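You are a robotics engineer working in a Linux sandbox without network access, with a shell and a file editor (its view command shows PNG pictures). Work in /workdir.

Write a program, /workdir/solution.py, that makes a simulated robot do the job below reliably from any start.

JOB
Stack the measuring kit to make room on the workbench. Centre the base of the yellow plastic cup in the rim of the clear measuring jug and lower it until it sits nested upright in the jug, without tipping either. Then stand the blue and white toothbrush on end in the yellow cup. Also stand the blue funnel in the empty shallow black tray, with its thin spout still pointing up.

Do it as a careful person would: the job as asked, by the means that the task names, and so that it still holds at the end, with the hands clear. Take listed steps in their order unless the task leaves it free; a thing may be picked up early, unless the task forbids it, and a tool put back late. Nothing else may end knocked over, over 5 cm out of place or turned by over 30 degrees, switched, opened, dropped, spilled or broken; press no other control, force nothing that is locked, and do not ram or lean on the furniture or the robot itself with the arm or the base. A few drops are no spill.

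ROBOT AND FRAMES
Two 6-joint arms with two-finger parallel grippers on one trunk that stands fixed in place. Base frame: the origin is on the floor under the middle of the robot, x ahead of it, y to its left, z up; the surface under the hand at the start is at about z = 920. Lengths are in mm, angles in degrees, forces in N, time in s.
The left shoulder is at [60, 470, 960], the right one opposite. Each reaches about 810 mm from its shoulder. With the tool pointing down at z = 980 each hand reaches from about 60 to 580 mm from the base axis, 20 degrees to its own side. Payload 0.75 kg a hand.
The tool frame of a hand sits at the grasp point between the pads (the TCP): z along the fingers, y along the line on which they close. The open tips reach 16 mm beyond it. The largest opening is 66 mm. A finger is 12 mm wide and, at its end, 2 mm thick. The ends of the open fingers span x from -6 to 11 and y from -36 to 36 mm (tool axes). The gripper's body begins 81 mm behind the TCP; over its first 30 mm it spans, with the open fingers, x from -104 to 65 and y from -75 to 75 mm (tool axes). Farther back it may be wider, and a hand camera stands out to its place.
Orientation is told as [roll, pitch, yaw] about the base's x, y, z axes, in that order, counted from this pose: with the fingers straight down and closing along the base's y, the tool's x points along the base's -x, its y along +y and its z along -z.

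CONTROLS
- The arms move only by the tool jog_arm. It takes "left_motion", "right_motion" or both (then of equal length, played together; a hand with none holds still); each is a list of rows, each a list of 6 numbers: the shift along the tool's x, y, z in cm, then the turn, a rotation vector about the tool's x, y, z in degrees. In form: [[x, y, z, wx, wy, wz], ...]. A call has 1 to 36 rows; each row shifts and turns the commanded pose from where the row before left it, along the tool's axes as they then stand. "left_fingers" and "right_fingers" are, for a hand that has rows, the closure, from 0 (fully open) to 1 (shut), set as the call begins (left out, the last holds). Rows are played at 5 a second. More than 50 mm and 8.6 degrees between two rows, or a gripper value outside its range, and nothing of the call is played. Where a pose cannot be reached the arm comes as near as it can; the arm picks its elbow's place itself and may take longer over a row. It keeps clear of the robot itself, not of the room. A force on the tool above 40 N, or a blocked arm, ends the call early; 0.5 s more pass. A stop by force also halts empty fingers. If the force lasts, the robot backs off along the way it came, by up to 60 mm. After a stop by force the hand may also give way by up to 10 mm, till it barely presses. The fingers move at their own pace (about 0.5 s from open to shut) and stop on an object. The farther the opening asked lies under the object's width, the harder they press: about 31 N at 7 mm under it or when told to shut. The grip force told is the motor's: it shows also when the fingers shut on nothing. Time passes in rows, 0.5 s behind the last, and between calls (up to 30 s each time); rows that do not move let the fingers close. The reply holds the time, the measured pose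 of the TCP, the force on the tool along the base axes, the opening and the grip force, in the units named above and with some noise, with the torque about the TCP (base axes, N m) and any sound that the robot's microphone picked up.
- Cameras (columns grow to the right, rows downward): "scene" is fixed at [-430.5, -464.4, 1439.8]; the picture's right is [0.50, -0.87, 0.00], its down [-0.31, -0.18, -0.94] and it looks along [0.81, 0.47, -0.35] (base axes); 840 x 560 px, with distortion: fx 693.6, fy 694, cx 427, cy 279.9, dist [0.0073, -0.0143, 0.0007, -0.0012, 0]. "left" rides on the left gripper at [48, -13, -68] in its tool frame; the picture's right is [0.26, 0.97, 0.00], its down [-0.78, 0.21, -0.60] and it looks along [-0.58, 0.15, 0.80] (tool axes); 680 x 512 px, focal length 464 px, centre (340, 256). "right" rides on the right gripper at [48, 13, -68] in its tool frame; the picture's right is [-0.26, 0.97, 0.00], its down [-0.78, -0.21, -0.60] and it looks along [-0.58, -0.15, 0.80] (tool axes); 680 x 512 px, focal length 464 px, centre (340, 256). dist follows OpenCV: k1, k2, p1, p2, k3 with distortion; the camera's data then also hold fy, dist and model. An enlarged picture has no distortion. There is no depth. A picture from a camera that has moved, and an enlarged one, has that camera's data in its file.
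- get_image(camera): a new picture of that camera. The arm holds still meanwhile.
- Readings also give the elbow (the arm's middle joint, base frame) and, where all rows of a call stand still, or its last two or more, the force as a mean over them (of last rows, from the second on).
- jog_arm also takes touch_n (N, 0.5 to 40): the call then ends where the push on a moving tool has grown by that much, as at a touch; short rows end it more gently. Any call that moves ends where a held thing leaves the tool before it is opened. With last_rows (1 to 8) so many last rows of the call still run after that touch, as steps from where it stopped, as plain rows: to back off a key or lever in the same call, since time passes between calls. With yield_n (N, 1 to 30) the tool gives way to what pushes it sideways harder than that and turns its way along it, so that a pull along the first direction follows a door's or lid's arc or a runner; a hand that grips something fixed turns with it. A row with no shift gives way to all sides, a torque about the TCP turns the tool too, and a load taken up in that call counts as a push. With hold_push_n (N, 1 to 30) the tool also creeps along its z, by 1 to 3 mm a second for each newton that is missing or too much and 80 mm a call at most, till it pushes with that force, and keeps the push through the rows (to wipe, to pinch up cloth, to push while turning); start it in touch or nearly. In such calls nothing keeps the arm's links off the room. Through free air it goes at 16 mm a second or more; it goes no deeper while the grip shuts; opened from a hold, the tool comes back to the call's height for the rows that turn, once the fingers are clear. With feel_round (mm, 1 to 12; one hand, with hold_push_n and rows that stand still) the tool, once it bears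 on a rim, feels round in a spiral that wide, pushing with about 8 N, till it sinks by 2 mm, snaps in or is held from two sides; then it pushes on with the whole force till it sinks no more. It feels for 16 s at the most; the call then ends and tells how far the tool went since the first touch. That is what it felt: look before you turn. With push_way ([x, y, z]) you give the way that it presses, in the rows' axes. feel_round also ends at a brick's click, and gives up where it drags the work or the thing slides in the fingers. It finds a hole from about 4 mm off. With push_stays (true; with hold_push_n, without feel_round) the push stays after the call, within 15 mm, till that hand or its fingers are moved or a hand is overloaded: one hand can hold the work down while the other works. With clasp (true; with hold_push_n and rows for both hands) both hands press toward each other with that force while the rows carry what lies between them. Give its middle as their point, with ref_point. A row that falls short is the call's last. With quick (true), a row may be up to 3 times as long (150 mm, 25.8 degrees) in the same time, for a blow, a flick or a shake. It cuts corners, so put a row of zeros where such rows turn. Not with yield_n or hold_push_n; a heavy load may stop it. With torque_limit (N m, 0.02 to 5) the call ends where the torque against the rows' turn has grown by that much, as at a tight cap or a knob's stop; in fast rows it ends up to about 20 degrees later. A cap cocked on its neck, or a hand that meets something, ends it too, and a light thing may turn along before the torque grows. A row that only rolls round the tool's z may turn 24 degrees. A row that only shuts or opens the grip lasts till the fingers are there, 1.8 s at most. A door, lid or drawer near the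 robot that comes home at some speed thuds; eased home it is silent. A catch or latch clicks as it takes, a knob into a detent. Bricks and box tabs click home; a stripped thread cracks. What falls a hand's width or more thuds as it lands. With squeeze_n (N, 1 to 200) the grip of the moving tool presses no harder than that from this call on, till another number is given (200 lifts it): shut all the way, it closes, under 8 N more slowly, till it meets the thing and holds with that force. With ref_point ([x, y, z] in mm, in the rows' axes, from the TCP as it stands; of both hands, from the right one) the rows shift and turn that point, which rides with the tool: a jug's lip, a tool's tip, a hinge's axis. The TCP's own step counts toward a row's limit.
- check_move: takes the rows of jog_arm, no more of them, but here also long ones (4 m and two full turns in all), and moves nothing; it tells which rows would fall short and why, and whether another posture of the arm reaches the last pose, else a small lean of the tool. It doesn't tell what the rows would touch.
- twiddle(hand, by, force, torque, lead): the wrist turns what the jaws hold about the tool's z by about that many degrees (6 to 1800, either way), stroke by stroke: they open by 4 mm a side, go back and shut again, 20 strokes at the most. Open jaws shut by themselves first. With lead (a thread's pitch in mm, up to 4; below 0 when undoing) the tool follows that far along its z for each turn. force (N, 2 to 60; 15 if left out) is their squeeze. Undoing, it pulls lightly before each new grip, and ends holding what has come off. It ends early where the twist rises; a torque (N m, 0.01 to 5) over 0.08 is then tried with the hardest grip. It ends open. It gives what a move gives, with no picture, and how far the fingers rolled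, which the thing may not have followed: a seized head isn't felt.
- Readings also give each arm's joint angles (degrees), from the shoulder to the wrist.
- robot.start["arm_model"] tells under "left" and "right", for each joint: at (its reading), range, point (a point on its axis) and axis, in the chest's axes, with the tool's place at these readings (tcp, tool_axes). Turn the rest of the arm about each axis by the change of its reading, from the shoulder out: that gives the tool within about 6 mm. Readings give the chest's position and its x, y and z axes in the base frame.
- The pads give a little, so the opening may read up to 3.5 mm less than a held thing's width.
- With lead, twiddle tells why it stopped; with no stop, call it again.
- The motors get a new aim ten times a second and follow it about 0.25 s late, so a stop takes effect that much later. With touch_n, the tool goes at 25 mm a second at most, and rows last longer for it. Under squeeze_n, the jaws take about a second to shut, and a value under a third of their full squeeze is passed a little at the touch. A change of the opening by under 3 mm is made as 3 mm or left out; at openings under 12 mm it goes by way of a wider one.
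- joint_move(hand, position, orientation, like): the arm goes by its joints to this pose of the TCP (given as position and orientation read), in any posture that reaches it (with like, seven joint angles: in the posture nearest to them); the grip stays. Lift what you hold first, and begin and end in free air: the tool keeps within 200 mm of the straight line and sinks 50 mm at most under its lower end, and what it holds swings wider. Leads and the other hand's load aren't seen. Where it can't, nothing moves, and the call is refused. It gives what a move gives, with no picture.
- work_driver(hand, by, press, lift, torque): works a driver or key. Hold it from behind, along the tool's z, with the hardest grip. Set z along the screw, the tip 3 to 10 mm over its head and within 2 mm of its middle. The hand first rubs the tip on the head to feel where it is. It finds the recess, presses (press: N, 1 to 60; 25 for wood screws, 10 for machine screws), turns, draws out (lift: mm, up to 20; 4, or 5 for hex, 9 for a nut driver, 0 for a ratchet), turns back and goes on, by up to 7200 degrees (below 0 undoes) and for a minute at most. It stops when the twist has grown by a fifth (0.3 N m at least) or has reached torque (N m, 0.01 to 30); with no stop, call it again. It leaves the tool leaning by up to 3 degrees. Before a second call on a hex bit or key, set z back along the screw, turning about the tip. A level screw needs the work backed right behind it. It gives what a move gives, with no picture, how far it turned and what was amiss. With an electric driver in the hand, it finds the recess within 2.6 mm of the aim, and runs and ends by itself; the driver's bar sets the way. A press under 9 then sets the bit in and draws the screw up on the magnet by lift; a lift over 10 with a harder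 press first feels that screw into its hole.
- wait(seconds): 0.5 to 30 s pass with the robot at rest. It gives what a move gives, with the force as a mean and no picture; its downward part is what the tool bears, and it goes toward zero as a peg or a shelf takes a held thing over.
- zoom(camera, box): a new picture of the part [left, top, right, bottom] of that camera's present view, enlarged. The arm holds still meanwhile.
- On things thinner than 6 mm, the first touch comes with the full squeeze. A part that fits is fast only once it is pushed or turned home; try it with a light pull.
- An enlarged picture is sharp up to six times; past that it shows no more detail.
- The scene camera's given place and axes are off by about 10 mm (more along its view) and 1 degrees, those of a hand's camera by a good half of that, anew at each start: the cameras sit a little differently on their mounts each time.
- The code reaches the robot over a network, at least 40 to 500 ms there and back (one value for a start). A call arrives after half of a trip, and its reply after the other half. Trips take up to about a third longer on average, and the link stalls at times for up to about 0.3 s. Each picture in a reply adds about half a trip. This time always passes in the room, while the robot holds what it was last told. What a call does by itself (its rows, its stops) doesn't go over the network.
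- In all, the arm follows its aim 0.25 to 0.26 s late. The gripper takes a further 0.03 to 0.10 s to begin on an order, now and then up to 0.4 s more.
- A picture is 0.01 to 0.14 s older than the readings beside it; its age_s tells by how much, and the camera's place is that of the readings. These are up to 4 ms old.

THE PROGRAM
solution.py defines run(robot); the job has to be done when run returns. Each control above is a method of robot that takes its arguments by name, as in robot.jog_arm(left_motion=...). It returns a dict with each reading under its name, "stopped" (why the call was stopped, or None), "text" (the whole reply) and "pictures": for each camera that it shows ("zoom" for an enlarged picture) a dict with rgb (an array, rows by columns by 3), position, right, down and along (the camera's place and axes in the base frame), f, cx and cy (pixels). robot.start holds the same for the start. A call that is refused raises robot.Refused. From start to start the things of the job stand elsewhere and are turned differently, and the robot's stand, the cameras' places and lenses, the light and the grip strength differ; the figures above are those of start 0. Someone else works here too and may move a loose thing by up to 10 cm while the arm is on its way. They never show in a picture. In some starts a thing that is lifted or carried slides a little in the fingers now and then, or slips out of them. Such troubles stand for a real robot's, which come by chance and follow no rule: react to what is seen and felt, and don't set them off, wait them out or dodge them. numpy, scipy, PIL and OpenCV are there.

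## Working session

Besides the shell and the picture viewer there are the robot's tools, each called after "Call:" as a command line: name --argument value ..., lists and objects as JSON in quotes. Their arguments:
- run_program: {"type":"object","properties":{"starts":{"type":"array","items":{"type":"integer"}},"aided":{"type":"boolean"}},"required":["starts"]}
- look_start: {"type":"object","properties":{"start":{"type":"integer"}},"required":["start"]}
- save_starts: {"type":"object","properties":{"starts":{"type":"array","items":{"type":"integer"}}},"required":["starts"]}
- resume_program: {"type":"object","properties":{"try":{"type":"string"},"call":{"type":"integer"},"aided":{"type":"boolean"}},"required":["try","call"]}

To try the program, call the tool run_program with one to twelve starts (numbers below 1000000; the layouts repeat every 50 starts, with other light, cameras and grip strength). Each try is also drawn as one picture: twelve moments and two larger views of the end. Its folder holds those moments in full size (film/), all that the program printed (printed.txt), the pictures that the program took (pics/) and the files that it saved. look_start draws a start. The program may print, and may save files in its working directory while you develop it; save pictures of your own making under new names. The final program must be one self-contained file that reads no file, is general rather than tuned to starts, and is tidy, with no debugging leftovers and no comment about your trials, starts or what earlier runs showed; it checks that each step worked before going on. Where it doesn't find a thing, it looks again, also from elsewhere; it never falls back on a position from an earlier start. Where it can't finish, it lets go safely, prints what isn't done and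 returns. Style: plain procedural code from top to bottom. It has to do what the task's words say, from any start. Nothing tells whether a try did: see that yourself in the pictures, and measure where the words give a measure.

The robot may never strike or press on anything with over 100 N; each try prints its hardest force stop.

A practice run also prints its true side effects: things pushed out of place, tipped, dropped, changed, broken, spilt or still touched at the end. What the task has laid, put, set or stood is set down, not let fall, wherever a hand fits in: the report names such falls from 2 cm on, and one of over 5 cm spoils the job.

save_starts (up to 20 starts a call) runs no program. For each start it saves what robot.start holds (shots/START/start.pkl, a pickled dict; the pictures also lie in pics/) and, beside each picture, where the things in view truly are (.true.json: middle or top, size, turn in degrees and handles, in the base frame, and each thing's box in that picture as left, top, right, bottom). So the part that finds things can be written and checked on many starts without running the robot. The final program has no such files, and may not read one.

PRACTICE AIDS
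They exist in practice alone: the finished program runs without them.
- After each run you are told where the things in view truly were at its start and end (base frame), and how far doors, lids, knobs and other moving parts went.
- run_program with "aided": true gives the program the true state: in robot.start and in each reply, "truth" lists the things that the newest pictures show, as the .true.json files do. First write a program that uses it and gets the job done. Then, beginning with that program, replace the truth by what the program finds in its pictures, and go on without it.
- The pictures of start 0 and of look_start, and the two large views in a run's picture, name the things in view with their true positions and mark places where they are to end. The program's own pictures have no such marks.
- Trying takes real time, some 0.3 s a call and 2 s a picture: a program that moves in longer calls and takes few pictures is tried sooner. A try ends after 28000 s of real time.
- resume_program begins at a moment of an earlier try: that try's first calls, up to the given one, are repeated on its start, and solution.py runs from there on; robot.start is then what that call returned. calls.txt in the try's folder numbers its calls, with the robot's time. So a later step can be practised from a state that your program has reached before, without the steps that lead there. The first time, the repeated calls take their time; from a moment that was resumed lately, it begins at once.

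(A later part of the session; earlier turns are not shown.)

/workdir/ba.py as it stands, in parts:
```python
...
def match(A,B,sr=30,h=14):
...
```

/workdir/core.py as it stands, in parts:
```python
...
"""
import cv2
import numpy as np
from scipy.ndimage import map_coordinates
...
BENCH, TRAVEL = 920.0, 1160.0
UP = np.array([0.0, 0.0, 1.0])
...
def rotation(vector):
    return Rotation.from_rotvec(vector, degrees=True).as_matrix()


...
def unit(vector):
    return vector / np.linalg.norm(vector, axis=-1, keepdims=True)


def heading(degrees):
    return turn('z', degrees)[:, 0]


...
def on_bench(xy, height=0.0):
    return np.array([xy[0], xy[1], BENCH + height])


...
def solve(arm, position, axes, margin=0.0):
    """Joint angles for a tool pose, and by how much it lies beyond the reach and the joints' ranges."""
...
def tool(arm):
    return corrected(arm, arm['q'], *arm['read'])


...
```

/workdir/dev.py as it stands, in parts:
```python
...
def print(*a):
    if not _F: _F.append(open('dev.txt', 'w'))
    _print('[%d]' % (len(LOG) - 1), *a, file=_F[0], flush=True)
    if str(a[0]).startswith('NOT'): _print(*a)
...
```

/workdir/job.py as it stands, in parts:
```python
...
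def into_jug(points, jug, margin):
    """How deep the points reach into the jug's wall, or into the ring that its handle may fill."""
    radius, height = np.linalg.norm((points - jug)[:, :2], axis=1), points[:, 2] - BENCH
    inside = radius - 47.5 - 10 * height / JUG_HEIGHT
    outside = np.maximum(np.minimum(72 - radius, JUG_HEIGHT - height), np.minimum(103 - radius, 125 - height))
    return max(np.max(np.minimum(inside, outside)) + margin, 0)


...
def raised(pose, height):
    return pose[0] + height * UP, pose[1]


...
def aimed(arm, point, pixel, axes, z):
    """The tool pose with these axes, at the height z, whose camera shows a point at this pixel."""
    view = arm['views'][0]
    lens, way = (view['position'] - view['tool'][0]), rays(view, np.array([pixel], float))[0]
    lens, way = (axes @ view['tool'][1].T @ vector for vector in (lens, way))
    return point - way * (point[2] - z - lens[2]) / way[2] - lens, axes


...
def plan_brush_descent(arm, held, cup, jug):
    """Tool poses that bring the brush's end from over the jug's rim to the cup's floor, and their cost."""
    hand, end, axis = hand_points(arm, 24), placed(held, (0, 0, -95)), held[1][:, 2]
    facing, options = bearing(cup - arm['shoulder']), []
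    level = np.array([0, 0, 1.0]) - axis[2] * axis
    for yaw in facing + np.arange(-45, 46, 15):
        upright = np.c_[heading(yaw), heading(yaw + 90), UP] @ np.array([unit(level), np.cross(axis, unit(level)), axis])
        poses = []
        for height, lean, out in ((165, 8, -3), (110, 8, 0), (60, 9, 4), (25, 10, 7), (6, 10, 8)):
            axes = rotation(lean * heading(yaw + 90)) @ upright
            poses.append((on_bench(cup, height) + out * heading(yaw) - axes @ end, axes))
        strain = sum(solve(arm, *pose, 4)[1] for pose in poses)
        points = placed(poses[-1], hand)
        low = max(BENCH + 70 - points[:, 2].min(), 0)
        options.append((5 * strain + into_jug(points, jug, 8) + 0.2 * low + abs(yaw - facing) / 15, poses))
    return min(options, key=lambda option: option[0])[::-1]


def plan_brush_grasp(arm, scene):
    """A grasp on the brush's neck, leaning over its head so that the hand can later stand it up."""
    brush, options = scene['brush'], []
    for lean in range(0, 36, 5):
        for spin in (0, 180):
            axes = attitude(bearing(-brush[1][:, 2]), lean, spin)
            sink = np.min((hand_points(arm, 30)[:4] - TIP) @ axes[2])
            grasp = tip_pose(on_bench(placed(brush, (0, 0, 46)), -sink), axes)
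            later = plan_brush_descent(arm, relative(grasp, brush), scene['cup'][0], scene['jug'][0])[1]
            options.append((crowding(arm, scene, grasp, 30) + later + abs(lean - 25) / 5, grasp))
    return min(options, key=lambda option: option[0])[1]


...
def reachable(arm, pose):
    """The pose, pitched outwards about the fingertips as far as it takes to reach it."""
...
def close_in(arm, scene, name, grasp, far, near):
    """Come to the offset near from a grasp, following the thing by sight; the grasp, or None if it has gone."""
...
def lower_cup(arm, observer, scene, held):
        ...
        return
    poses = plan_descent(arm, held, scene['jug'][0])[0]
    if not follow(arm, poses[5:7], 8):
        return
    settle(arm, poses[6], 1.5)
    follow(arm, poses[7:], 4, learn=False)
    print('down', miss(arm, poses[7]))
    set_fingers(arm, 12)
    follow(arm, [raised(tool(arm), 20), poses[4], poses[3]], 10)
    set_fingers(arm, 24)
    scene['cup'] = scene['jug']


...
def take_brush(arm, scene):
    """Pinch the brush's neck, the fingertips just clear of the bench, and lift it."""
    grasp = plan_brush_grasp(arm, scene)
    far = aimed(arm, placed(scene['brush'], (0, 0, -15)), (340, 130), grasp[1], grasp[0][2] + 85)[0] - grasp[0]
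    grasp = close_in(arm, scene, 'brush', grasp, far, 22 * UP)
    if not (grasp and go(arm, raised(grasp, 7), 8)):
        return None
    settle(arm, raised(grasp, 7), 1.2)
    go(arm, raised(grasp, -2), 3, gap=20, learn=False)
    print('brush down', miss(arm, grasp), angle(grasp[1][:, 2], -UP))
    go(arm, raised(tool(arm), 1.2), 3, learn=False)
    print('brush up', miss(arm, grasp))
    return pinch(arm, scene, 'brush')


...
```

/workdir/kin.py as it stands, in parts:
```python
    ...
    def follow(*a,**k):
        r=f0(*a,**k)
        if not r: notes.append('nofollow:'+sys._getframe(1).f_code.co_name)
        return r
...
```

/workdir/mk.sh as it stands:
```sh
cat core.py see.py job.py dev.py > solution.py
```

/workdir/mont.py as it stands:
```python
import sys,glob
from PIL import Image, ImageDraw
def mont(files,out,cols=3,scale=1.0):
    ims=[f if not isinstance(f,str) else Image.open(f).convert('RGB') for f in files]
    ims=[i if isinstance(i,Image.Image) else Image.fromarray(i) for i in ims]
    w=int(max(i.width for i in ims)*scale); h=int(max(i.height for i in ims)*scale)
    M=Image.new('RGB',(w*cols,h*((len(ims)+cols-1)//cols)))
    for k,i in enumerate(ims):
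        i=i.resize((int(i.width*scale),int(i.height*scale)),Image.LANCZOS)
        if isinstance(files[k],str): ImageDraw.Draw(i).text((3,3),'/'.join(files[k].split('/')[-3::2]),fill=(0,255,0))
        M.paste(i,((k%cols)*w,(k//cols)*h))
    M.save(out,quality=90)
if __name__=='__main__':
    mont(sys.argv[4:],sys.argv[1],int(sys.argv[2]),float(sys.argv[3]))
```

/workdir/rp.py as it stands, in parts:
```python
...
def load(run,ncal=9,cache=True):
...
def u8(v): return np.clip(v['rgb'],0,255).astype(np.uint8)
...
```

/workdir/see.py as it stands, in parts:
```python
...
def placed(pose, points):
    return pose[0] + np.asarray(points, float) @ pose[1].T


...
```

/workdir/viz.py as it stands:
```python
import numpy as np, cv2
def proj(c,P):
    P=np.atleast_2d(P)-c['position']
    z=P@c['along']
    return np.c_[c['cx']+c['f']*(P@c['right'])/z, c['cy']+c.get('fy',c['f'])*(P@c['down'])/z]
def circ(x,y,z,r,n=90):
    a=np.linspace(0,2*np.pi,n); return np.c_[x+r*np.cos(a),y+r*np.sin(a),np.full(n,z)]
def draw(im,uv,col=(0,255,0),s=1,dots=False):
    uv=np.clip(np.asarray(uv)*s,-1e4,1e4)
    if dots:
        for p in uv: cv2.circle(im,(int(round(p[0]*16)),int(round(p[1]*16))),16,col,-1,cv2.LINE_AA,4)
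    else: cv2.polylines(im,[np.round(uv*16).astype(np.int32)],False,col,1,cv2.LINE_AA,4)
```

```bash
cd /workdir && python3 - <<'E'
s=open('job.py').read()
a=s.index("    for yaw in facing + np.arange(-45, 46, 15):"); b=s.index("def plan_brush_grasp")
s=s[:a]+'''    for yaw, slant in product(facing + np.arange(-45, 46, 15), (10, 15, 20)):
        upright = np.c_[heading(yaw), heading(yaw + 90), UP] @ np.array([unit(level), np.cross(axis, unit(level)), axis])
        poses, foot = [], 25 - 96 * np.tan(np.radians(slant))
        for height, part in ((165, 0), (110, 0), (60, 0.5), (25, 0.9), (6, 1)):
            axes = rotation((8 + part * (slant - 8)) * heading(yaw + 90)) @ upright
            poses.append((on_bench(cup, height) + part * foot * heading(yaw) - axes @ end, axes))
        strain = sum(solve(arm, *pose, 4)[1] for pose in poses)
        points = placed(poses[-1], hand)
        low = max(BENCH + 70 - points[:, 2].min(), 0)
        cost = 5 * strain + 2 * into_jug(points, jug, 6) + 0.2 * low + abs(yaw - facing) / 15 + (slant - 10) / 2
        options.append((cost, poses))
    return min(options, key=lambda option: option[0])[::-1]


'''+s[b:]
s=s.replace("follow(arm, [raised(tool(arm), 20), poses[4], poses[3]], 10)","follow(arm, [reachable(arm, raised(tool(arm), 20)), poses[4], poses[3]], 10)")
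open('job.py','w').write(s)
s=open('core.py').read()
s=s.replace('import cv2\n','from itertools import product\n\nimport cv2\n')
open('core.py','w').write(s)
E
time OMP_NUM_THREADS=1 python3 kin.py 0 140 | cut -c1-260 | head -50
```

```text
2 None None [True, True, True] ['off10'] {'cup-jug': (7, 'go<pinch<take_cup'), 'hand-jug': (6, 'go<lower_brush<stand_brush')}
15 None None [True, True, True] ['off4'] {'hand-jug': (5, 'go<close_in<take_brush')}
16 None None [True, True, True] ['off4'] {'hand-jug': (1, 'go<take_brush<stand_brush')}
22 brush [ 571. -136.] [True, True, True] ['off10'] {'cup-jug': (7, 'go<pinch<take_cup')}
36 brush [ 552. -207.] [True, True, True] ['off4'] {'hand-jug': (2, 'go<take_brush<stand_brush')}
42 funnel [503. 126.] [True, True, True] ['off10'] {'cup-jug': (7, 'go<pinch<take_cup')}
55 funnel [469. 107.] [True, True, True] ['off4'] {'hand-jug': (5, 'go<close_in<take_brush')}
56 funnel [527. 105.] [True, True, True] ['off4'] {'hand-jug': (1, 'go<take_brush<stand_brush')}
62 cup [ 553. -146.] [True, True, True] ['off10'] {'cup-jug': (15, 'go<pinch<take_cup')}
75 cup [ 391. -140.] [True, True, True] ['off5'] {'hand-jug': (11, 'go<rise<lower_brush')}
76 cup [ 527. -212.] [True, True, True] ['off7'] {'hand-jug': (9, 'go<take_brush<stand_brush')}
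82 jug [ 620. -155.] [True, True, True] ['off8'] {'hand-jug': (8, 'follow<lower_cup<nest_cup')}
87 jug [ 372. -184.] [True, True, True] ['off10'] {'cup-jug': (3, '<genexpr><pinch<take_cup')}
88 jug [ 404. -144.] [True, True, True] ['off4'] {'hand-jug': (18, 'go<close_in<take_brush')}
95 jug [ 460. -180.] [True, True, True] ['off4'] {'hand-jug': (19, 'go<close_in<take_brush')}
102 tray [455. 100.] [True, True, True] ['off10'] {'cup-jug': (7, 'go<pinch<take_cup')}
115 tray [402.  59.] [True, True, True] ['off4'] {'hand-jug': (5, 'go<close_in<take_brush')}
116 tray [568.  69.] [True, True, True] ['off4'] {'hand-jug': (1, 'go<take_brush<stand_brush')}
132 cup [394. -94.] [True, True, True] ['off4'] {'cup-jug': (6, '<genexpr><pinch<take_cup')}
135 cup [ 392. -140.] [True, True, True] ['off4'] {'hand-jug': (5, 'go<close_in<take_brush')}
136 cup [ 530. -212.] [True, True, True] ['off4'] {'hand-jug': (1, 'go<take_brush<stand_brush')}
real	2m1.090s
user	3m56.927s
sys	0m0.445s
```

```bash
cd /workdir && python3 - <<'E'
s=open('job.py').read()
s=s.replace('''    far = aimed(arm, placed(scene['brush'], (0, 0, -15)), (340, 130), grasp[1], grasp[0][2] + 85)[0] - grasp[0]
    grasp = close_in(arm, scene, 'brush', grasp, far, 22 * UP)
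''','''    along = scene['brush'][1][:, 2]
    grasp = close_in(arm, scene, 'brush', grasp, 80 * UP - 60 * along * (grasp[1][:, 0] @ along < 0), 22 * UP)
''')
open('job.py','w').write(s)
E
sh mk.sh; python3 -c "import ast;ast.parse(open('solution.py').read())"
```

```text
(no output)
```

Call:
run_program --starts '[2,5,6,7,9,15,16,17]' --aided true

```text
start 2: the program ran to its end; ended at 286 s after 132 calls; force stops 0; side effects: none; picture: runs/011_start2/film.png
truly, at the start (base frame, mm): plastic cup middle [523.0, -278.0, 970.0], turned -90.0 degrees; jug top [563.0, -148.0, 924.0], turned 177.0 degrees; cleaning toothbrush middle [454.0, -350.0, 928.0], turned 7.0 degrees; beaker top [523.0, -278.0, 924.0], turned -90.0 degrees; funnel middle [531.0, 362.0, 982.0], turned -158.0 degrees; draining tray top [501.0, 128.0, 922.0], turned 86.0 degrees; hex key middle [450.0, -490.0, 922.0], turned -10.0 degrees; usb stick middle [590.0, -510.0, 924.0], turned -30.0 degrees; smudged paper towel middle [474.0, -736.0, 922.0], its own corners [[378.0, -563.0, 923.0], [308.0, -832.0, 896.0], [570.0, -909.0, 923.0], [647.0, -640.0, 923.0]], 100% lying open; wet cube middle [670.0, -480.0, 939.0], turned -70.0 degrees; wet pawn middle [670.0, -400.0, 949.0], turned -90.0 degrees; measuring jug middle [548.0, -147.0, 992.0], turned 177.0 degrees
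truly, at the end (base frame, mm): plastic cup middle [555.0, -140.0, 974.0], turned -97.0 degrees; jug top [563.0, -148.0, 924.0], turned 177.0 degrees; cleaning toothbrush middle [571.0, -132.0, 1014.0], turned 25.0 degrees; beaker top [555.0, -140.0, 928.0], turned -97.0 degrees; funnel middle [499.0, 132.0, 986.0], turned 128.0 degrees; hex key middle [450.0, -490.0, 922.0], turned -10.0 degrees; usb stick middle [590.0, -510.0, 924.0], turned -30.0 degrees
truly, parts that move: washer timer dial turns from 0 (shut) to 180 (open) degrees: 0 at the start, 0 to 0 on the way, 0 at the end; washer start key slides from 0 (shut) to 2 (open) mm: -0 at the start, -0 to -0 on the way, -0 at the end; curing box door turns from 0 (shut) to 110 (open) degrees: 0 at the start, 0 to 0 on the way, 0 at the end; curing box timer dial turns from 0 (shut) to 180 (open) degrees: 0 at the start, 0 to 0 on the way, 0 at the end; curing box start key slides from 0 (shut) to 2 (open) mm: -0 at the start, -0 to -0 on the way, -0 at the end; bench scale tare button slides from 0 (shut) to 2 (open) mm: -0 at the start, -0 to -0 on the way, -0 at the end

start 5: the program ran to its end; ended at 381 s after 205 calls; force stops 0; side effects: none; picture: runs/011_start5/film.png
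truly, at the start (base frame, mm): plastic cup middle [530.0, -247.0, 970.0], turned 13.0 degrees; cleaning toothbrush middle [353.0, -371.0, 928.0], turned 134.0 degrees; beaker top [530.0, -247.0, 924.0], turned 13.0 degrees; funnel middle [475.0, 308.0, 982.0], turned 178.0 degrees; draining tray top [450.0, 120.0, 922.0], turned -90.0 degrees; hex key middle [400.0, -540.0, 922.0], turned -10.0 degrees; usb stick middle [540.0, -560.0, 924.0], turned -30.0 degrees; wet pawn middle [620.0, -450.0, 949.0], turned -90.0 degrees; wet cube middle [620.0, -530.0, 939.0], turned -70.0 degrees; smudged paper towel middle [424.0, -786.0, 922.0], its own corners [[328.0, -613.0, 923.0], [258.0, -882.0, 896.0], [520.0, -959.0, 923.0], [597.0, -690.0, 923.0]], 100% lying open; washer start key middle [669.0, -325.0, 966.0], slid to -0.0 (shut 0.0, open 2.0); draining tray middle [450.0, 120.0, 929.0], turned -90.0 degrees; drip tray middle [680.0, -490.0, 929.0], turned -90.0 degrees
truly, at the end (base frame, mm): plastic cup middle [386.0, -62.0, 974.0], turned 14.0 degrees; jug top [398.0, -65.0, 924.0], turned -16.0 degrees; cleaning toothbrush middle [405.0, -59.0, 1015.0], turned 0.0 degrees; funnel middle [446.0, 122.0, 986.0], turned 135.0 degrees; draining tray top [450.0, 120.0, 922.0], turned -90.0 degrees; hex key middle [400.0, -540.0, 922.0], turned -10.0 degrees; usb stick middle [540.0, -560.0, 924.0], turned -30.0 degrees; wet pawn middle [620.0, -450.0, 949.0], turned -90.0 degrees; wet cube middle [620.0, -530.0, 939.0], turned -70.0 degrees
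truly, parts that move: washer start key slides from 0 (shut) to 2 (open) mm: -0 at the start, -0 to -0 on the way, -0 at the end; washer timer dial turns from 0 (shut) to 180 (open) degrees: 0 at the start, 0 to 0 on the way, 0 at the end; curing box door turns from 0 (shut) to 110 (open) degrees: 0 at the start, 0 to 0 on the way, 0 at the end; curing box timer dial turns from 0 (shut) to 180 (open) degrees: 0 at the start, 0 to 0 on the way, 0 at the end; curing box start key slides from 0 (shut) to 2 (open) mm: -0 at the start, -0 to -0 on the way, -0 at the end; bench scale tare button slides from 0 (shut) to 2 (open) mm: -0 at the start, -0 to -0 on the way, -0 at the end
NOT done: the toothbrush stood in the cup

start 6: the program ran to its end; ended at 276 s after 133 calls; force stops 0; side effects: none; picture: runs/011_start6/film.png
truly, at the start (base frame, mm): plastic cup middle [359.0, -297.0, 970.0], turned 60.0 degrees; cleaning toothbrush middle [412.0, -394.0, 928.0], turned -172.0 degrees; beaker top [359.0, -297.0, 924.0], turned 60.0 degrees; funnel middle [441.0, 362.0, 982.0], turned 77.0 degrees; draining tray top [371.0, 138.0, 922.0], turned -138.0 degrees; hex key middle [350.0, -490.0, 922.0], turned -10.0 degrees; usb stick middle [490.0, -510.0, 924.0], turned -30.0 degrees; wet cube middle [570.0, -480.0, 939.0], turned -70.0 degrees; wet pawn middle [570.0, -400.0, 949.0], turned -90.0 degrees; smudged paper towel middle [374.0, -736.0, 922.0], its own corners [[278.0, -563.0, 923.0], [208.0, -832.0, 896.0], [470.0, -909.0, 923.0], [547.0, -640.0, 923.0]], 100% lying open; drip tray middle [630.0, -440.0, 929.0], turned -90.0 degrees; draining tray middle [371.0, 138.0, 929.0], turned -138.0 degrees; silicone mat middle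 [418.0, -797.0, 921.0], its own corners [[270.0, -557.0, 921.0], [254.0, -1026.0, 921.0], [566.0, -1037.0, 921.0], [582.0, -568.0, 921.0]], 100% lying open; curing box door middle [624.0, 203.0, 1113.0], turned to 0.0 degrees (shut 0.0, open 110.0); wet tower middle [670.0, -480.0, 960.0], turned -30.0 degrees; measuring jug middle [364.0, -76.0, 992.0], turned 14.0 degrees
truly, at the end (base frame, mm): plastic cup middle [340.0, -79.0, 974.0], turned 66.0 degrees; jug top [350.0, -80.0, 924.0], turned 15.0 degrees; cleaning toothbrush middle [359.0, -63.0, 1022.0], turned 48.0 degrees; beaker top [340.0, -79.0, 928.0], turned 66.0 degrees; funnel middle [371.0, 144.0, 986.0], turned 87.0 degrees; hex key middle [350.0, -490.0, 922.0], turned -10.0 degrees; usb stick middle [490.0, -510.0, 924.0], turned -30.0 degrees; wet pawn middle [570.0, -400.0, 949.0], turned -90.0 degrees; wet cube middle [570.0, -480.0, 939.0], turned -70.0 degrees; smudged paper towel middle [374.0, -736.0, 922.0], its own corners [[278.0, -563.0, 923.0], [208.0, -832.0, 896.0], [470.0, -909.0, 923.0], [547.0, -640.0, 923.0]], 100% lying open; curing box door middle [624.0, 203.0, 1113.0], turned to 0.0 degrees (shut 0.0, open 110.0); draining tray middle [371.0, 138.0, 929.0], turned -138.0 degrees; measuring jug middle [364.0, -76.0, 992.0], turned 15.0 degrees; washer start key middle [619.0, -275.0, 966.0], slid to -0.0 (shut 0.0, open 2.0); drip tray middle [630.0, -440.0, 929.0], turned -90.0 degrees
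truly, parts that move: curing box door turns from 0 (shut) to 110 (open) degrees: 0 at the start, 0 to 0 on the way, 0 at the end; washer timer dial turns from 0 (shut) to 180 (open) degrees: 0 at the start, 0 to 0 on the way, 0 at the end; washer start key slides from 0 (shut) to 2 (open) mm: -0 at the start, -0 to -0 on the way, -0 at the end; curing box timer dial turns from 0 (shut) to 180 (open) degrees: 0 at the start, 0 to 0 on the way, 0 at the end; curing box start key slides from 0 (shut) to 2 (open) mm: -0 at the start, -0 to -0 on the way, -0 at the end; bench scale tare button slides from 0 (shut) to 2 (open) mm: -0 at the start, -0 to -0 on the way, -0 at the end

start 7: the program ran to its end; ended at 265 s after 131 calls; force stops 0; side effects: none; picture: runs/011_start7/film.png
truly, at the start (base frame, mm): plastic cup middle [510.0, -212.0, 970.0], turned -29.0 degrees; jug top [356.0, -109.0, 924.0], turned 88.0 degrees; cleaning toothbrush middle [385.0, -423.0, 928.0], turned -159.0 degrees; beaker top [510.0, -212.0, 924.0], turned -29.0 degrees; funnel middle [505.0, 453.0, 982.0], turned -107.0 degrees; draining tray top [401.0, 110.0, 922.0], turned 76.0 degrees; hex key middle [350.0, -490.0, 922.0], turned -10.0 degrees; usb stick middle [490.0, -510.0, 924.0], turned -30.0 degrees; wet cube middle [570.0, -480.0, 939.0], turned -70.0 degrees; wet pawn middle [570.0, -400.0, 949.0], turned -90.0 degrees; smudged paper towel middle [374.0, -736.0, 922.0], its own corners [[278.0, -563.0, 923.0], [208.0, -832.0, 896.0], [470.0, -909.0, 923.0], [547.0, -640.0, 923.0]], 100% lying open; drip tray middle [630.0, -440.0, 929.0], turned -90.0 degrees; measuring jug middle [357.0, -94.0, 992.0], turned 88.0 degrees; washer start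 key middle [619.0, -275.0, 966.0], slid to -0.0 (shut 0.0, open 2.0); silicone mat middle [418.0, -797.0, 921.0], its own corners [[270.0, -557.0, 921.0], [254.0, -1026.0, 921.0], [566.0, -1037.0, 921.0], [582.0, -568.0, 921.0]], 100% lying open; curing box door middle [624.0, 203.0, 1113.0], turned to 0.0 degrees (shut 0.0, open 110.0)
truly, at the end (base frame, mm): plastic cup middle [349.0, -106.0, 974.0], turned -62.0 degrees; jug top [356.0, -109.0, 924.0], turned 88.0 degrees; cleaning toothbrush middle [357.0, -83.0, 1022.0], turned 69.0 degrees; beaker top [349.0, -106.0, 928.0], turned -62.0 degrees; funnel middle [397.0, 105.0, 986.0], turned -147.0 degrees; hex key middle [350.0, -490.0, 922.0], turned -10.0 degrees; usb stick middle [490.0, -510.0, 924.0], turned -30.0 degrees; wet pawn middle [570.0, -400.0, 949.0], turned -90.0 degrees; wet cube middle [570.0, -480.0, 939.0], turned -70.0 degrees; measuring jug middle [357.0, -94.0, 992.0], turned 88.0 degrees; smudged paper towel middle [374.0, -736.0, 922.0], its own corners [[278.0, -563.0, 923.0], [208.0, -832.0, 896.0], [470.0, -909.0, 923.0], [547.0, -640.0, 923.0]], 100% lying open; curing box door middle [624.0, 203.0, 1113.0], turned to 0.0 degrees (shut 0.0, open 110.0); washer start key middle [619.0, -275.0, 966.0], slid to -0.0 (shut 0.0, open 2.0); drip tray middle [630.0, -440.0, 929.0], turned -90.0 degrees
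truly, parts that move: washer start key slides from 0 (shut) to 2 (open) mm: -0 at the start, -0 to -0 on the way, -0 at the end; curing box door turns from 0 (shut) to 110 (open) degrees: 0 at the start, 0 to 0 on the way, 0 at the end; washer timer dial turns from 0 (shut) to 180 (open) degrees: 0 at the start, 0 to 0 on the way, 0 at the end; curing box timer dial turns from 0 (shut) to 180 (open) degrees: 0 at the start, 0 to 0 on the way, 0 at the end; curing box start key slides from 0 (shut) to 2 (open) mm: -0 at the start, -0 to -0 on the way, -0 at the end; bench scale tare button slides from 0 (shut) to 2 (open) mm: -0 at the start, -0 to -0 on the way, -0 at the end

start 9: the program ran to its end; ended at 288 s after 145 calls; force stops 0; side effects: none; picture: runs/011_start9/film.png
truly, at the start (base frame, mm): plastic cup middle [448.0, -340.0, 970.0], turned 172.0 degrees; jug top [409.0, -45.0, 924.0], turned 128.0 degrees; cleaning toothbrush middle [307.0, -276.0, 928.0], turned -40.0 degrees; beaker top [448.0, -340.0, 924.0], turned 172.0 degrees; funnel middle [416.0, 542.0, 982.0], turned 94.0 degrees; draining tray top [410.0, 181.0, 922.0], turned 99.0 degrees; hex key middle [350.0, -440.0, 922.0], turned -10.0 degrees; usb stick middle [490.0, -460.0, 924.0], turned -30.0 degrees; smudged paper towel middle [374.0, -686.0, 922.0], its own corners [[278.0, -513.0, 923.0], [208.0, -782.0, 896.0], [470.0, -859.0, 923.0], [547.0, -590.0, 923.0]], 100% lying open; wet cube middle [570.0, -430.0, 939.0], turned -70.0 degrees; wet pawn middle [570.0, -350.0, 949.0], turned -90.0 degrees; silicone mat middle [418.0, -747.0, 921.0], its own corners [[270.0, -507.0, 921.0], [254.0, -976.0, 921.0], [566.0, -987.0, 921.0], [582.0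, -518.0, 921.0]], 100% lying open; draining tray middle [410.0, 181.0, 929.0], turned 99.0 degrees; curing box door middle [624.0, 253.0, 1113.0], turned to 0.0 degrees (shut 0.0, open 110.0); stained paper towel middle [402.0, -790.0, 923.0], its own corners [[275.0, -643.0, 923.0], [260.0, -923.0, 923.0], [529.0, -937.0, 923.0], [544.0, -657.0, 923.0]], 100% lying open; drip tray middle [630.0, -390.0, 929.0], turned -90.0 degrees
truly, at the end (base frame, mm): plastic cup middle [403.0, -43.0, 974.0], turned -174.0 degrees; jug top [409.0, -45.0, 924.0], turned 128.0 degrees; cleaning toothbrush middle [424.0, -30.0, 1022.0], turned 27.0 degrees; beaker top [403.0, -43.0, 928.0], turned -174.0 degrees; funnel middle [413.0, 185.0, 986.0], turned 59.0 degrees; hex key middle [350.0, -440.0, 922.0], turned -10.0 degrees; usb stick middle [490.0, -460.0, 924.0], turned -30.0 degrees; smudged paper towel middle [374.0, -686.0, 922.0], its own corners [[278.0, -513.0, 923.0], [208.0, -782.0, 896.0], [470.0, -859.0, 923.0], [547.0, -590.0, 923.0]], 100% lying open; wet cube middle [570.0, -430.0, 939.0], turned -70.0 degrees; curing box door middle [624.0, 253.0, 1113.0], turned to 0.0 degrees (shut 0.0, open 110.0); wet pawn middle [570.0, -350.0, 949.0], turned -90.0 degrees; draining tray middle [410.0, 181.0, 929.0], turned 99.0 degrees; silicone mat middle [418.0, -747.0, 921.0], its own corners [[270.0, -507.0, 921.0], [254.0, -976.0, 921.0], [566.0, -987.0, 921.0], [582.0, -518.0, 921.0]], 100% lying open; tongs middle [560.0, 229.0, 935.0], turned -90.0 degrees; curing box timer dial middle [608.0, 245.0, 966.0], turned to 0.0 degrees (shut 0.0, open 180.0); drip tray middle [630.0, -390.0, 929.0], turned -90.0 degrees
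truly, parts that move: curing box door turns from 0 (shut) to 110 (open) degrees: 0 at the start, 0 to 0 on the way, 0 at the end; curing box timer dial turns from 0 (shut) to 180 (open) degrees: 0 at the start, 0 to 0 on the way, 0 at the end; washer start key slides from 0 (shut) to 2 (open) mm: -0 at the start, -0 to -0 on the way, -0 at the end; washer timer dial turns from 0 (shut) to 180 (open) degrees: 0 at the start, 0 to 0 on the way, 0 at the end; curing box start key slides from 0 (shut) to 2 (open) mm: -0 at the start, -0 to -0 on the way, -0 at the end; bench scale tare button slides from 0 (shut) to 2 (open) mm: -0 at the start, -0 to -0 on the way, -0 at the end

start 15: the program ran to its end; ended at 346 s after 135 calls; force stops 0; side effects: none; picture: runs/011_start15/film.png
truly, at the start (base frame, mm): plastic cup middle [529.0, -330.0, 970.0], turned 16.0 degrees; cleaning toothbrush middle [391.0, -366.0, 928.0], turned 99.0 degrees; beaker top [529.0, -330.0, 924.0], turned 16.0 degrees; funnel middle [548.0, 392.0, 982.0], turned 108.0 degrees; draining tray top [468.0, 110.0, 922.0], turned -19.0 degrees; hex key middle [400.0, -540.0, 922.0], turned -10.0 degrees; usb stick middle [540.0, -560.0, 924.0], turned -30.0 degrees; measuring jug middle [382.0, -146.0, 992.0], turned -159.0 degrees; wet pawn middle [620.0, -450.0, 949.0], turned -90.0 degrees; wet cube middle [620.0, -530.0, 939.0], turned -70.0 degrees; smudged paper towel middle [424.0, -786.0, 922.0], its own corners [[328.0, -613.0, 923.0], [258.0, -882.0, 896.0], [520.0, -959.0, 923.0], [597.0, -690.0, 923.0]], 100% lying open; washer start key middle [669.0, -325.0, 966.0], slid to -0.0 (shut 0.0, open 2.0); drip tray middle [680.0, -490.0, 929.0],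 turned -90.0 degrees
truly, at the end (base frame, mm): plastic cup middle [389.0, -136.0, 974.0], turned 28.0 degrees; jug top [396.0, -141.0, 924.0], turned -159.0 degrees; cleaning toothbrush middle [404.0, -115.0, 1022.0], turned 36.0 degrees; beaker top [389.0, -136.0, 928.0], turned 28.0 degrees; funnel middle [474.0, 112.0, 986.0], turned 23.0 degrees; hex key middle [400.0, -540.0, 922.0], turned -10.0 degrees; usb stick middle [540.0, -560.0, 924.0], turned -30.0 degrees; measuring jug middle [382.0, -146.0, 992.0], turned -159.0 degrees; wet pawn middle [620.0, -450.0, 949.0], turned -90.0 degrees; wet cube middle [620.0, -530.0, 939.0], turned -70.0 degrees
truly, parts that move: washer start key slides from 0 (shut) to 2 (open) mm: -0 at the start, -0 to -0 on the way, -0 at the end; washer timer dial turns from 0 (shut) to 180 (open) degrees: 0 at the start, 0 to 0 on the way, 0 at the end; curing box door turns from 0 (shut) to 110 (open) degrees: 0 at the start, 0 to 0 on the way, 0 at the end; curing box timer dial turns from 0 (shut) to 180 (open) degrees: 0 at the start, 0 to 0 on the way, 0 at the end; curing box start key slides from 0 (shut) to 2 (open) mm: -0 at the start, -0 to -0 on the way, -0 at the end; bench scale tare button slides from 0 (shut) to 2 (open) mm: -0 at the start, -0 to -0 on the way, -0 at the end

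start 16: the program ran to its end; ended at 322 s after 152 calls; force stops 0; side effects: none; picture: runs/011_start16/film.png
truly, at the start (base frame, mm): plastic cup middle [610.0, -386.0, 970.0], turned -76.0 degrees; jug top [534.0, -214.0, 924.0], turned -8.0 degrees; cleaning toothbrush middle [464.0, -426.0, 928.0], turned 34.0 degrees; beaker top [610.0, -386.0, 924.0], turned -76.0 degrees; funnel middle [502.0, 436.0, 982.0], turned 122.0 degrees; draining tray top [529.0, 107.0, 922.0], turned 92.0 degrees; hex key middle [500.0, -540.0, 922.0], turned -10.0 degrees; measuring jug middle [548.0, -216.0, 992.0], turned -8.0 degrees; usb stick middle [640.0, -560.0, 924.0], turned -30.0 degrees
truly, at the end (base frame, mm): plastic cup middle [528.0, -209.0, 974.0], turned -106.0 degrees; jug top [534.0, -214.0, 924.0], turned -7.0 degrees; cleaning toothbrush middle [544.0, -189.0, 1022.0], turned 69.0 degrees; beaker top [528.0, -209.0, 928.0], turned -106.0 degrees; funnel middle [531.0, 111.0, 986.0], turned 49.0 degrees; draining tray top [529.0, 107.0, 922.0], turned 92.0 degrees; hex key middle [500.0, -540.0, 922.0], turned -10.0 degrees; measuring jug middle [549.0, -216.0, 992.0], turned -7.0 degrees
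truly, parts that move: curing box door turns from 0 (shut) to 110 (open) degrees: 0 at the start, 0 to 0 on the way, 0 at the end; washer start key slides from 0 (shut) to 2 (open) mm: -0 at the start, -0 to -0 on the way, -0 at the end; washer timer dial turns from 0 (shut) to 180 (open) degrees: 0 at the start, 0 to 0 on the way, 0 at the end; curing box start key slides from 0 (shut) to 2 (open) mm: -0 at the start, -0 to -0 on the way, -0 at the end; curing box timer dial turns from 0 (shut) to 180 (open) degrees: 0 at the start, 0 to 0 on the way, 0 at the end; bench scale tare button slides from 0 (shut) to 2 (open) mm: -0 at the start, -0 to -0 on the way, -0 at the end

start 17: the program ran to its end; ended at 409 s after 182 calls; force stops 0; side effects: brush was dropped, not set down; picture: runs/011_start17/film.png
truly, at the start (base frame, mm): plastic cup middle [431.0, -274.0, 970.0], turned 68.0 degrees; jug top [395.0, -9.0, 924.0], turned 52.0 degrees; cleaning toothbrush middle [309.0, -310.0, 928.0], turned -57.0 degrees; beaker top [431.0, -274.0, 924.0], turned 68.0 degrees; funnel middle [344.0, 499.0, 982.0], turned 9.0 degrees; draining tray top [328.0, 243.0, 922.0], turned -105.0 degrees; hex key middle [350.0, -440.0, 922.0], turned -10.0 degrees; usb stick middle [490.0, -460.0, 924.0], turned -30.0 degrees; draining tray middle [328.0, 243.0, 929.0], turned -105.0 degrees; smudged paper towel middle [374.0, -686.0, 922.0], its own corners [[278.0, -513.0, 923.0], [208.0, -782.0, 896.0], [470.0, -859.0, 923.0], [547.0, -590.0, 923.0]], 100% lying open; wet cube middle [570.0, -430.0, 939.0], turned -70.0 degrees; wet pawn middle [570.0, -350.0, 949.0], turned -90.0 degrees; silicone mat middle [418.0, -747.0, 921.0], its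 own corners [[270.0, -507.0, 921.0], [254.0, -976.0, 921.0], [566.0, -987.0, 921.0], [582.0, -518.0, 921.0]], 100% lying open; curing box door middle [624.0, 253.0, 1113.0], turned to 0.0 degrees (shut 0.0, open 110.0); stained paper towel middle [402.0, -790.0, 923.0], its own corners [[275.0, -643.0, 923.0], [260.0, -923.0, 923.0], [529.0, -937.0, 923.0], [544.0, -657.0, 923.0]], 100% lying open; drip tray middle [630.0, -390.0, 929.0], turned -90.0 degrees
truly, at the end (base frame, mm): plastic cup middle [389.0, -7.0, 974.0], turned 70.0 degrees; jug top [395.0, -9.0, 924.0], turned 52.0 degrees; cleaning toothbrush middle [505.0, -100.0, 928.0], turned -21.0 degrees; beaker top [389.0, -7.0, 928.0], turned 70.0 degrees; funnel middle [335.0, 234.0, 986.0], turned -63.0 degrees; hex key middle [350.0, -440.0, 922.0], turned -10.0 degrees; usb stick middle [490.0, -460.0, 924.0], turned -30.0 degrees; draining tray middle [328.0, 243.0, 929.0], turned -105.0 degrees; smudged paper towel middle [374.0, -686.0, 922.0], its own corners [[278.0, -513.0, 923.0], [208.0, -782.0, 896.0], [470.0, -859.0, 923.0], [547.0, -590.0, 923.0]], 100% lying open; wet cube middle [570.0, -430.0, 939.0], turned -70.0 degrees; curing box door middle [624.0, 253.0, 1113.0], turned to 0.0 degrees (shut 0.0, open 110.0); wet pawn middle [570.0, -350.0, 949.0], turned -90.0 degrees; silicone mat middle [418.0, -747.0, 921.0], its own corners [[270.0, -507.0, 921.0], [254.0, -976.0, 921.0], [566.0, -987.0, 921.0], [582.0, -518.0, 921.0]], 100% lying open; tongs middle [560.0, 229.0, 935.0], turned -90.0 degrees; drip tray middle [630.0, -390.0, 929.0], turned -90.0 degrees
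truly, parts that move: curing box door turns from 0 (shut) to 110 (open) degrees: 0 at the start, 0 to 0 on the way, 0 at the end; washer start key slides from 0 (shut) to 2 (open) mm: -0 at the start, -0 to -0 on the way, -0 at the end; washer timer dial turns from 0 (shut) to 180 (open) degrees: 0 at the start, 0 to 0 on the way, 0 at the end; curing box timer dial turns from 0 (shut) to 180 (open) degrees: 0 at the start, 0 to 0 on the way, 0 at the end; curing box start key slides from 0 (shut) to 2 (open) mm: -0 at the start, -0 to -0 on the way, -0 at the end
NOT done: the toothbrush stood in the cup
```

```bash
cd /workdir; cat > lg.py <<'E'
import sys,re
run=sys.argv[1]; lo,hi=(int(sys.argv[2]),int(sys.argv[3])) if len(sys.argv)>2 else (0,9999)
for l in open(f'runs/{run}/dev.txt'):
    m=re.match(r'\[(\d+)\]',l)
    if not m or lo<=int(m[1])<=hi: print(re.sub(r'(\d\.\d\d)\d+',r'\1',re.sub(r'\s+',' ',l.replace('cleaning tooth','').replace('plastic ','').replace('.0,',',').replace('.0]',']')))[:150])
E
python3 lg.py 011_start17 76 160; python3 lg.py 011_start5 85 190
```

```text
[76] T brush [309, -310, 929] tilt 1 yaw -56.0 
[77] T brush [310, -309, 947] tilt 1 yaw -56.0 
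[78] T brush [308, -310, 1196] tilt 5 yaw -56.0 
[79] T brush [505, -100, 928] tilt 11 yaw -21.0 
[79] right arm stopped: stopped in row 19 (right hand): the held thing left the tool; the commanded pose is now the measured one 
[83] stands 0.0 
[83] stands 0.0 
[85] post nested cup [ 1.5 -0.5 0. ] 
[94] close brush 110 0.89 [ 0.7 -0.7 0. ] 
[100] close brush 125 0.82 [ 0.7 -0.2 0. ] 
[103] post nested cup [ 2.2 -1.9 0. ] 
[108] close brush 108 0.88 [ 0.9 -0.7 0. ] 
[110] close brush 128 0.85 [ 0.8 -0.5 0. ] 
[113] post nested cup [ 0.5 -0.5 0. ] 
[119] close brush 109 0.89 [ 1. -1. 0.] 
[121] close brush 122 0.82 [ 0.4 -0.3 0. ] 
[124] post nested cup [ 1.6 -1.1 0. ] 
[129] close brush 107 0.88 [ 1.1 -0.9 0. ] 
[132] close brush 122 0.82 [ 0.6 -0.1 0. ] 
[135] post nested cup [ 2.2 -1.5 0. ] 
[140] close brush 110 0.88 [ 0.2 -0.6 0. ] 
[146] close brush 127 0.85 [0.9 0.1 0. ] 
[150] in tray None 1.27 
[156] post tray [0.8 6.3 0. ] 
[160] close funnel 114 0.82 [-3.5 0.3 1.8] 
[85] in hand 7 34 0.44 [-41.2 2.9 35.5] [ 51.7 -1.9 -24.6] was [-36.7 0.4 35.5] [ 51.8 0.2 -24.5] gap 7.1 
[86] T brush [392, -54, 1177] tilt 81 yaw 32.0 
[87] watch nested cup [-0.1 -0.2 0. ] 
[88] in hand 4 39 0.51 [-41.9 5.3 36.2] [ 51.9 -3.7 -24.1] was [-41.2 2.9 35.5] [ 51.7 -1.9 -24.6] gap 7.1 
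[89] T brush [399, -49, 1042] tilt 81 yaw 16.0 
[90] T brush [400, -47, 1023] tilt 80 yaw 17.0 
[90] down [ 1.4 -1.6 -0.1] 
[92] T brush [405, -59, 1015] tilt 68 yaw 0.0 
[96] looking round for the nested cup 
[115] looking round for the nested cup 
[134] post nested cup [-2. -0.4 0. ] 
[136] looking round for the brush 
[154] looking round for the brush 
[172] in tray [185.5 -35. 1. ] 1.87 
[176] post tray [1.4 0.8 0. ] 
[180] close funnel 85 0.77 [0.9 1.3 0. ] 
[184] close funnel 77 0.69 [0.4 0.1 0.2] 
[188] T funnel [475, 309, 983] tilt 0 yaw 178.0 
[189] T funnel [474, 310, 1003] tilt 0 yaw 178.0 
[190] T funnel [475, 310, 1003] tilt 0 yaw 178.0 
[190] in hand 1 87 0.71 [ 27.3 1. 119. ] [-11.3 -0.6 -56.2] was [ 27.4 -0.7 118.7] [-12.9 -0.1 -55.8] gap 14.9 
```

```bash
cd /workdir && python3 lg.py 011_start17 62 78; python3 - <<'E'
import pickle,numpy as np
L=pickle.load(open('runs/011_start17/log.pkl','rb'))
for k in range(72,81):
    r=L[k][2]
    if 'right_position' in r: print(k,L[k][0],len(L[k][1].get('right_motion',[])),r['right_position'],r['right_orientation'],r['right_contact_force'],r['right_finger_gap'],r['right_grip_force'],r['t'],r['left_position'])
print(L[79][2]['text'][-500:])
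E
ls runs/011_start17/film; cat runs/011_start17/printed.txt | tail -5; sed -n 78,82p runs/011_start17/calls.txt | cut -c1-200
```

```text
[65] post nested cup [ 1.7 -0.5 0. ] 
[70] close brush 87 0.82 [-0.1 -0.3 0. ] 
[72] close brush 80 0.75 [ 1.2 -1.9 0. ] 
[74] brush down [-0.2 0.1 1. ] 25.00 
[75] brush up [0.6 0.2 3.5] 
[76] T brush [309, -310, 929] tilt 1 yaw -56.0 
[77] T brush [310, -309, 947] tilt 1 yaw -56.0 
[78] T brush [308, -310, 1196] tilt 5 yaw -56.0 
73 jog_arm 4 [334.2, -355.1, 940.3] [-1.4, -22.3, 124.3] [0.2, -1.0, 4.3] 30.0 0.1 163.1 [242.3, 207.4, 1195.8]
74 jog_arm 6 [334.4, -354.0, 934.1] [-1.1, -22.2, 124.1] [-5.5, -4.3, 10.3] 19.5 0.1 165.2 [242.2, 207.5, 1196.0]
75 jog_arm 2 [335.3, -353.9, 936.6] [-1.2, -22.2, 124.2] [-2.3, -2.1, -7.2] 19.9 0.0 166.6 [242.2, 207.6, 1196.0]
76 jog_arm 5 [335.8, -353.5, 937.4] [-1.3, -22.2, 124.3] [-0.4, 0.5, -0.7] 7.3 33.0 168.8 [242.2, 207.7, 1196.2]
77 jog_arm 5 [336.8, -352.3, 955.0] [-1.0, -22.4, 124.2] [-0.2, 1.2, -9.8] 7.3 33.1 170.8 [242.0, 207.8, 1196.4]
78 jog_arm 20 [336.7, -348.0, 1206.5] [-3.0, -23.1, 123.3] [-12.8, -1.4, -13.7] 7.3 32.9 175.7 [241.9, 207.9, 1196.6]
79 jog_arm 28 [425.5, -113.3, 1210.8] [-19.2, 35.2, -177.5] [-9.4, -10.4, -15.0] 0.0 25.5 180.9 [241.8, 208.2, 1196.8]
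80 jog_arm 5 [425.6, -113.0, 1210.9] [-19.3, 35.2, -177.5] [2.8, 3.0, 3.6] 23.9 0.0 183.1 [241.6, 207.8, 1197.1]
ntact_force: [-9.4, -10.4, -15.0]
right_wrist_torque: [0.22, -0.24, 0.01]
right_finger_gap: 0.0
right_grip_force: 25.5
right_joint angles: [47.8, 10.2, 0.0, 56.1, -9.3, 75.2, -141.7]
right_elbow: [134.9, -387.0, 1245.0]
right joints allow a turn about the tool's z of: [310.0, -30.0]
chest position: [-0.0, -0.0, 960.1]
chest axes: [[1.0, 0.0, 0.0], [0.0, 1.0, 0.0], [0.0, 0.0, 1.0]]
heard: thud
stopped in row 19 (right hand): the held thing left the tool; the commanded pose is now the measured one
00_0s.png
01_17s.png
02_43s.png
03_60s.png
04_98s.png
05_117s.png
06_155s.png
07_185s.png
08_234s.png
09_278s.png
10_350s.png
11_409s.png
NOT done: the toothbrush stood in the cup
78 175.7 s jog_arm
79 180.9 s jog_arm
80 183.1 s jog_arm
81 185.1 s jog_arm
82 185.7 s get_image
```

```bash
cd /workdir && python3 - <<'E'
import sys; sys.path.insert(0,'/workdir')
from rp import *
ims=[]
for run,cs in (('011_start17',range(66,101)),('011_start5',range(85,97))):
    arms,V=load(run)
    vs=sorted([v for h in V for v in V[h] if v['call'] in cs],key=lambda v:v['call'])
    print([v['call'] for v in vs])
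    for v in vs:
        im=u8(v).copy(); cv2.putText(im,'%d %s'%(v['call'],v['arm']['hand']),(8,500),0,1,(0,255,0),2); ims.append(im)
mont(ims,'v/a.jpg',4,.6)
E
```

```text
[67, 70, 72, 82, 83, 85, 87, 89, 91, 94, 100]
[85, 87, 88, 91, 96]
```

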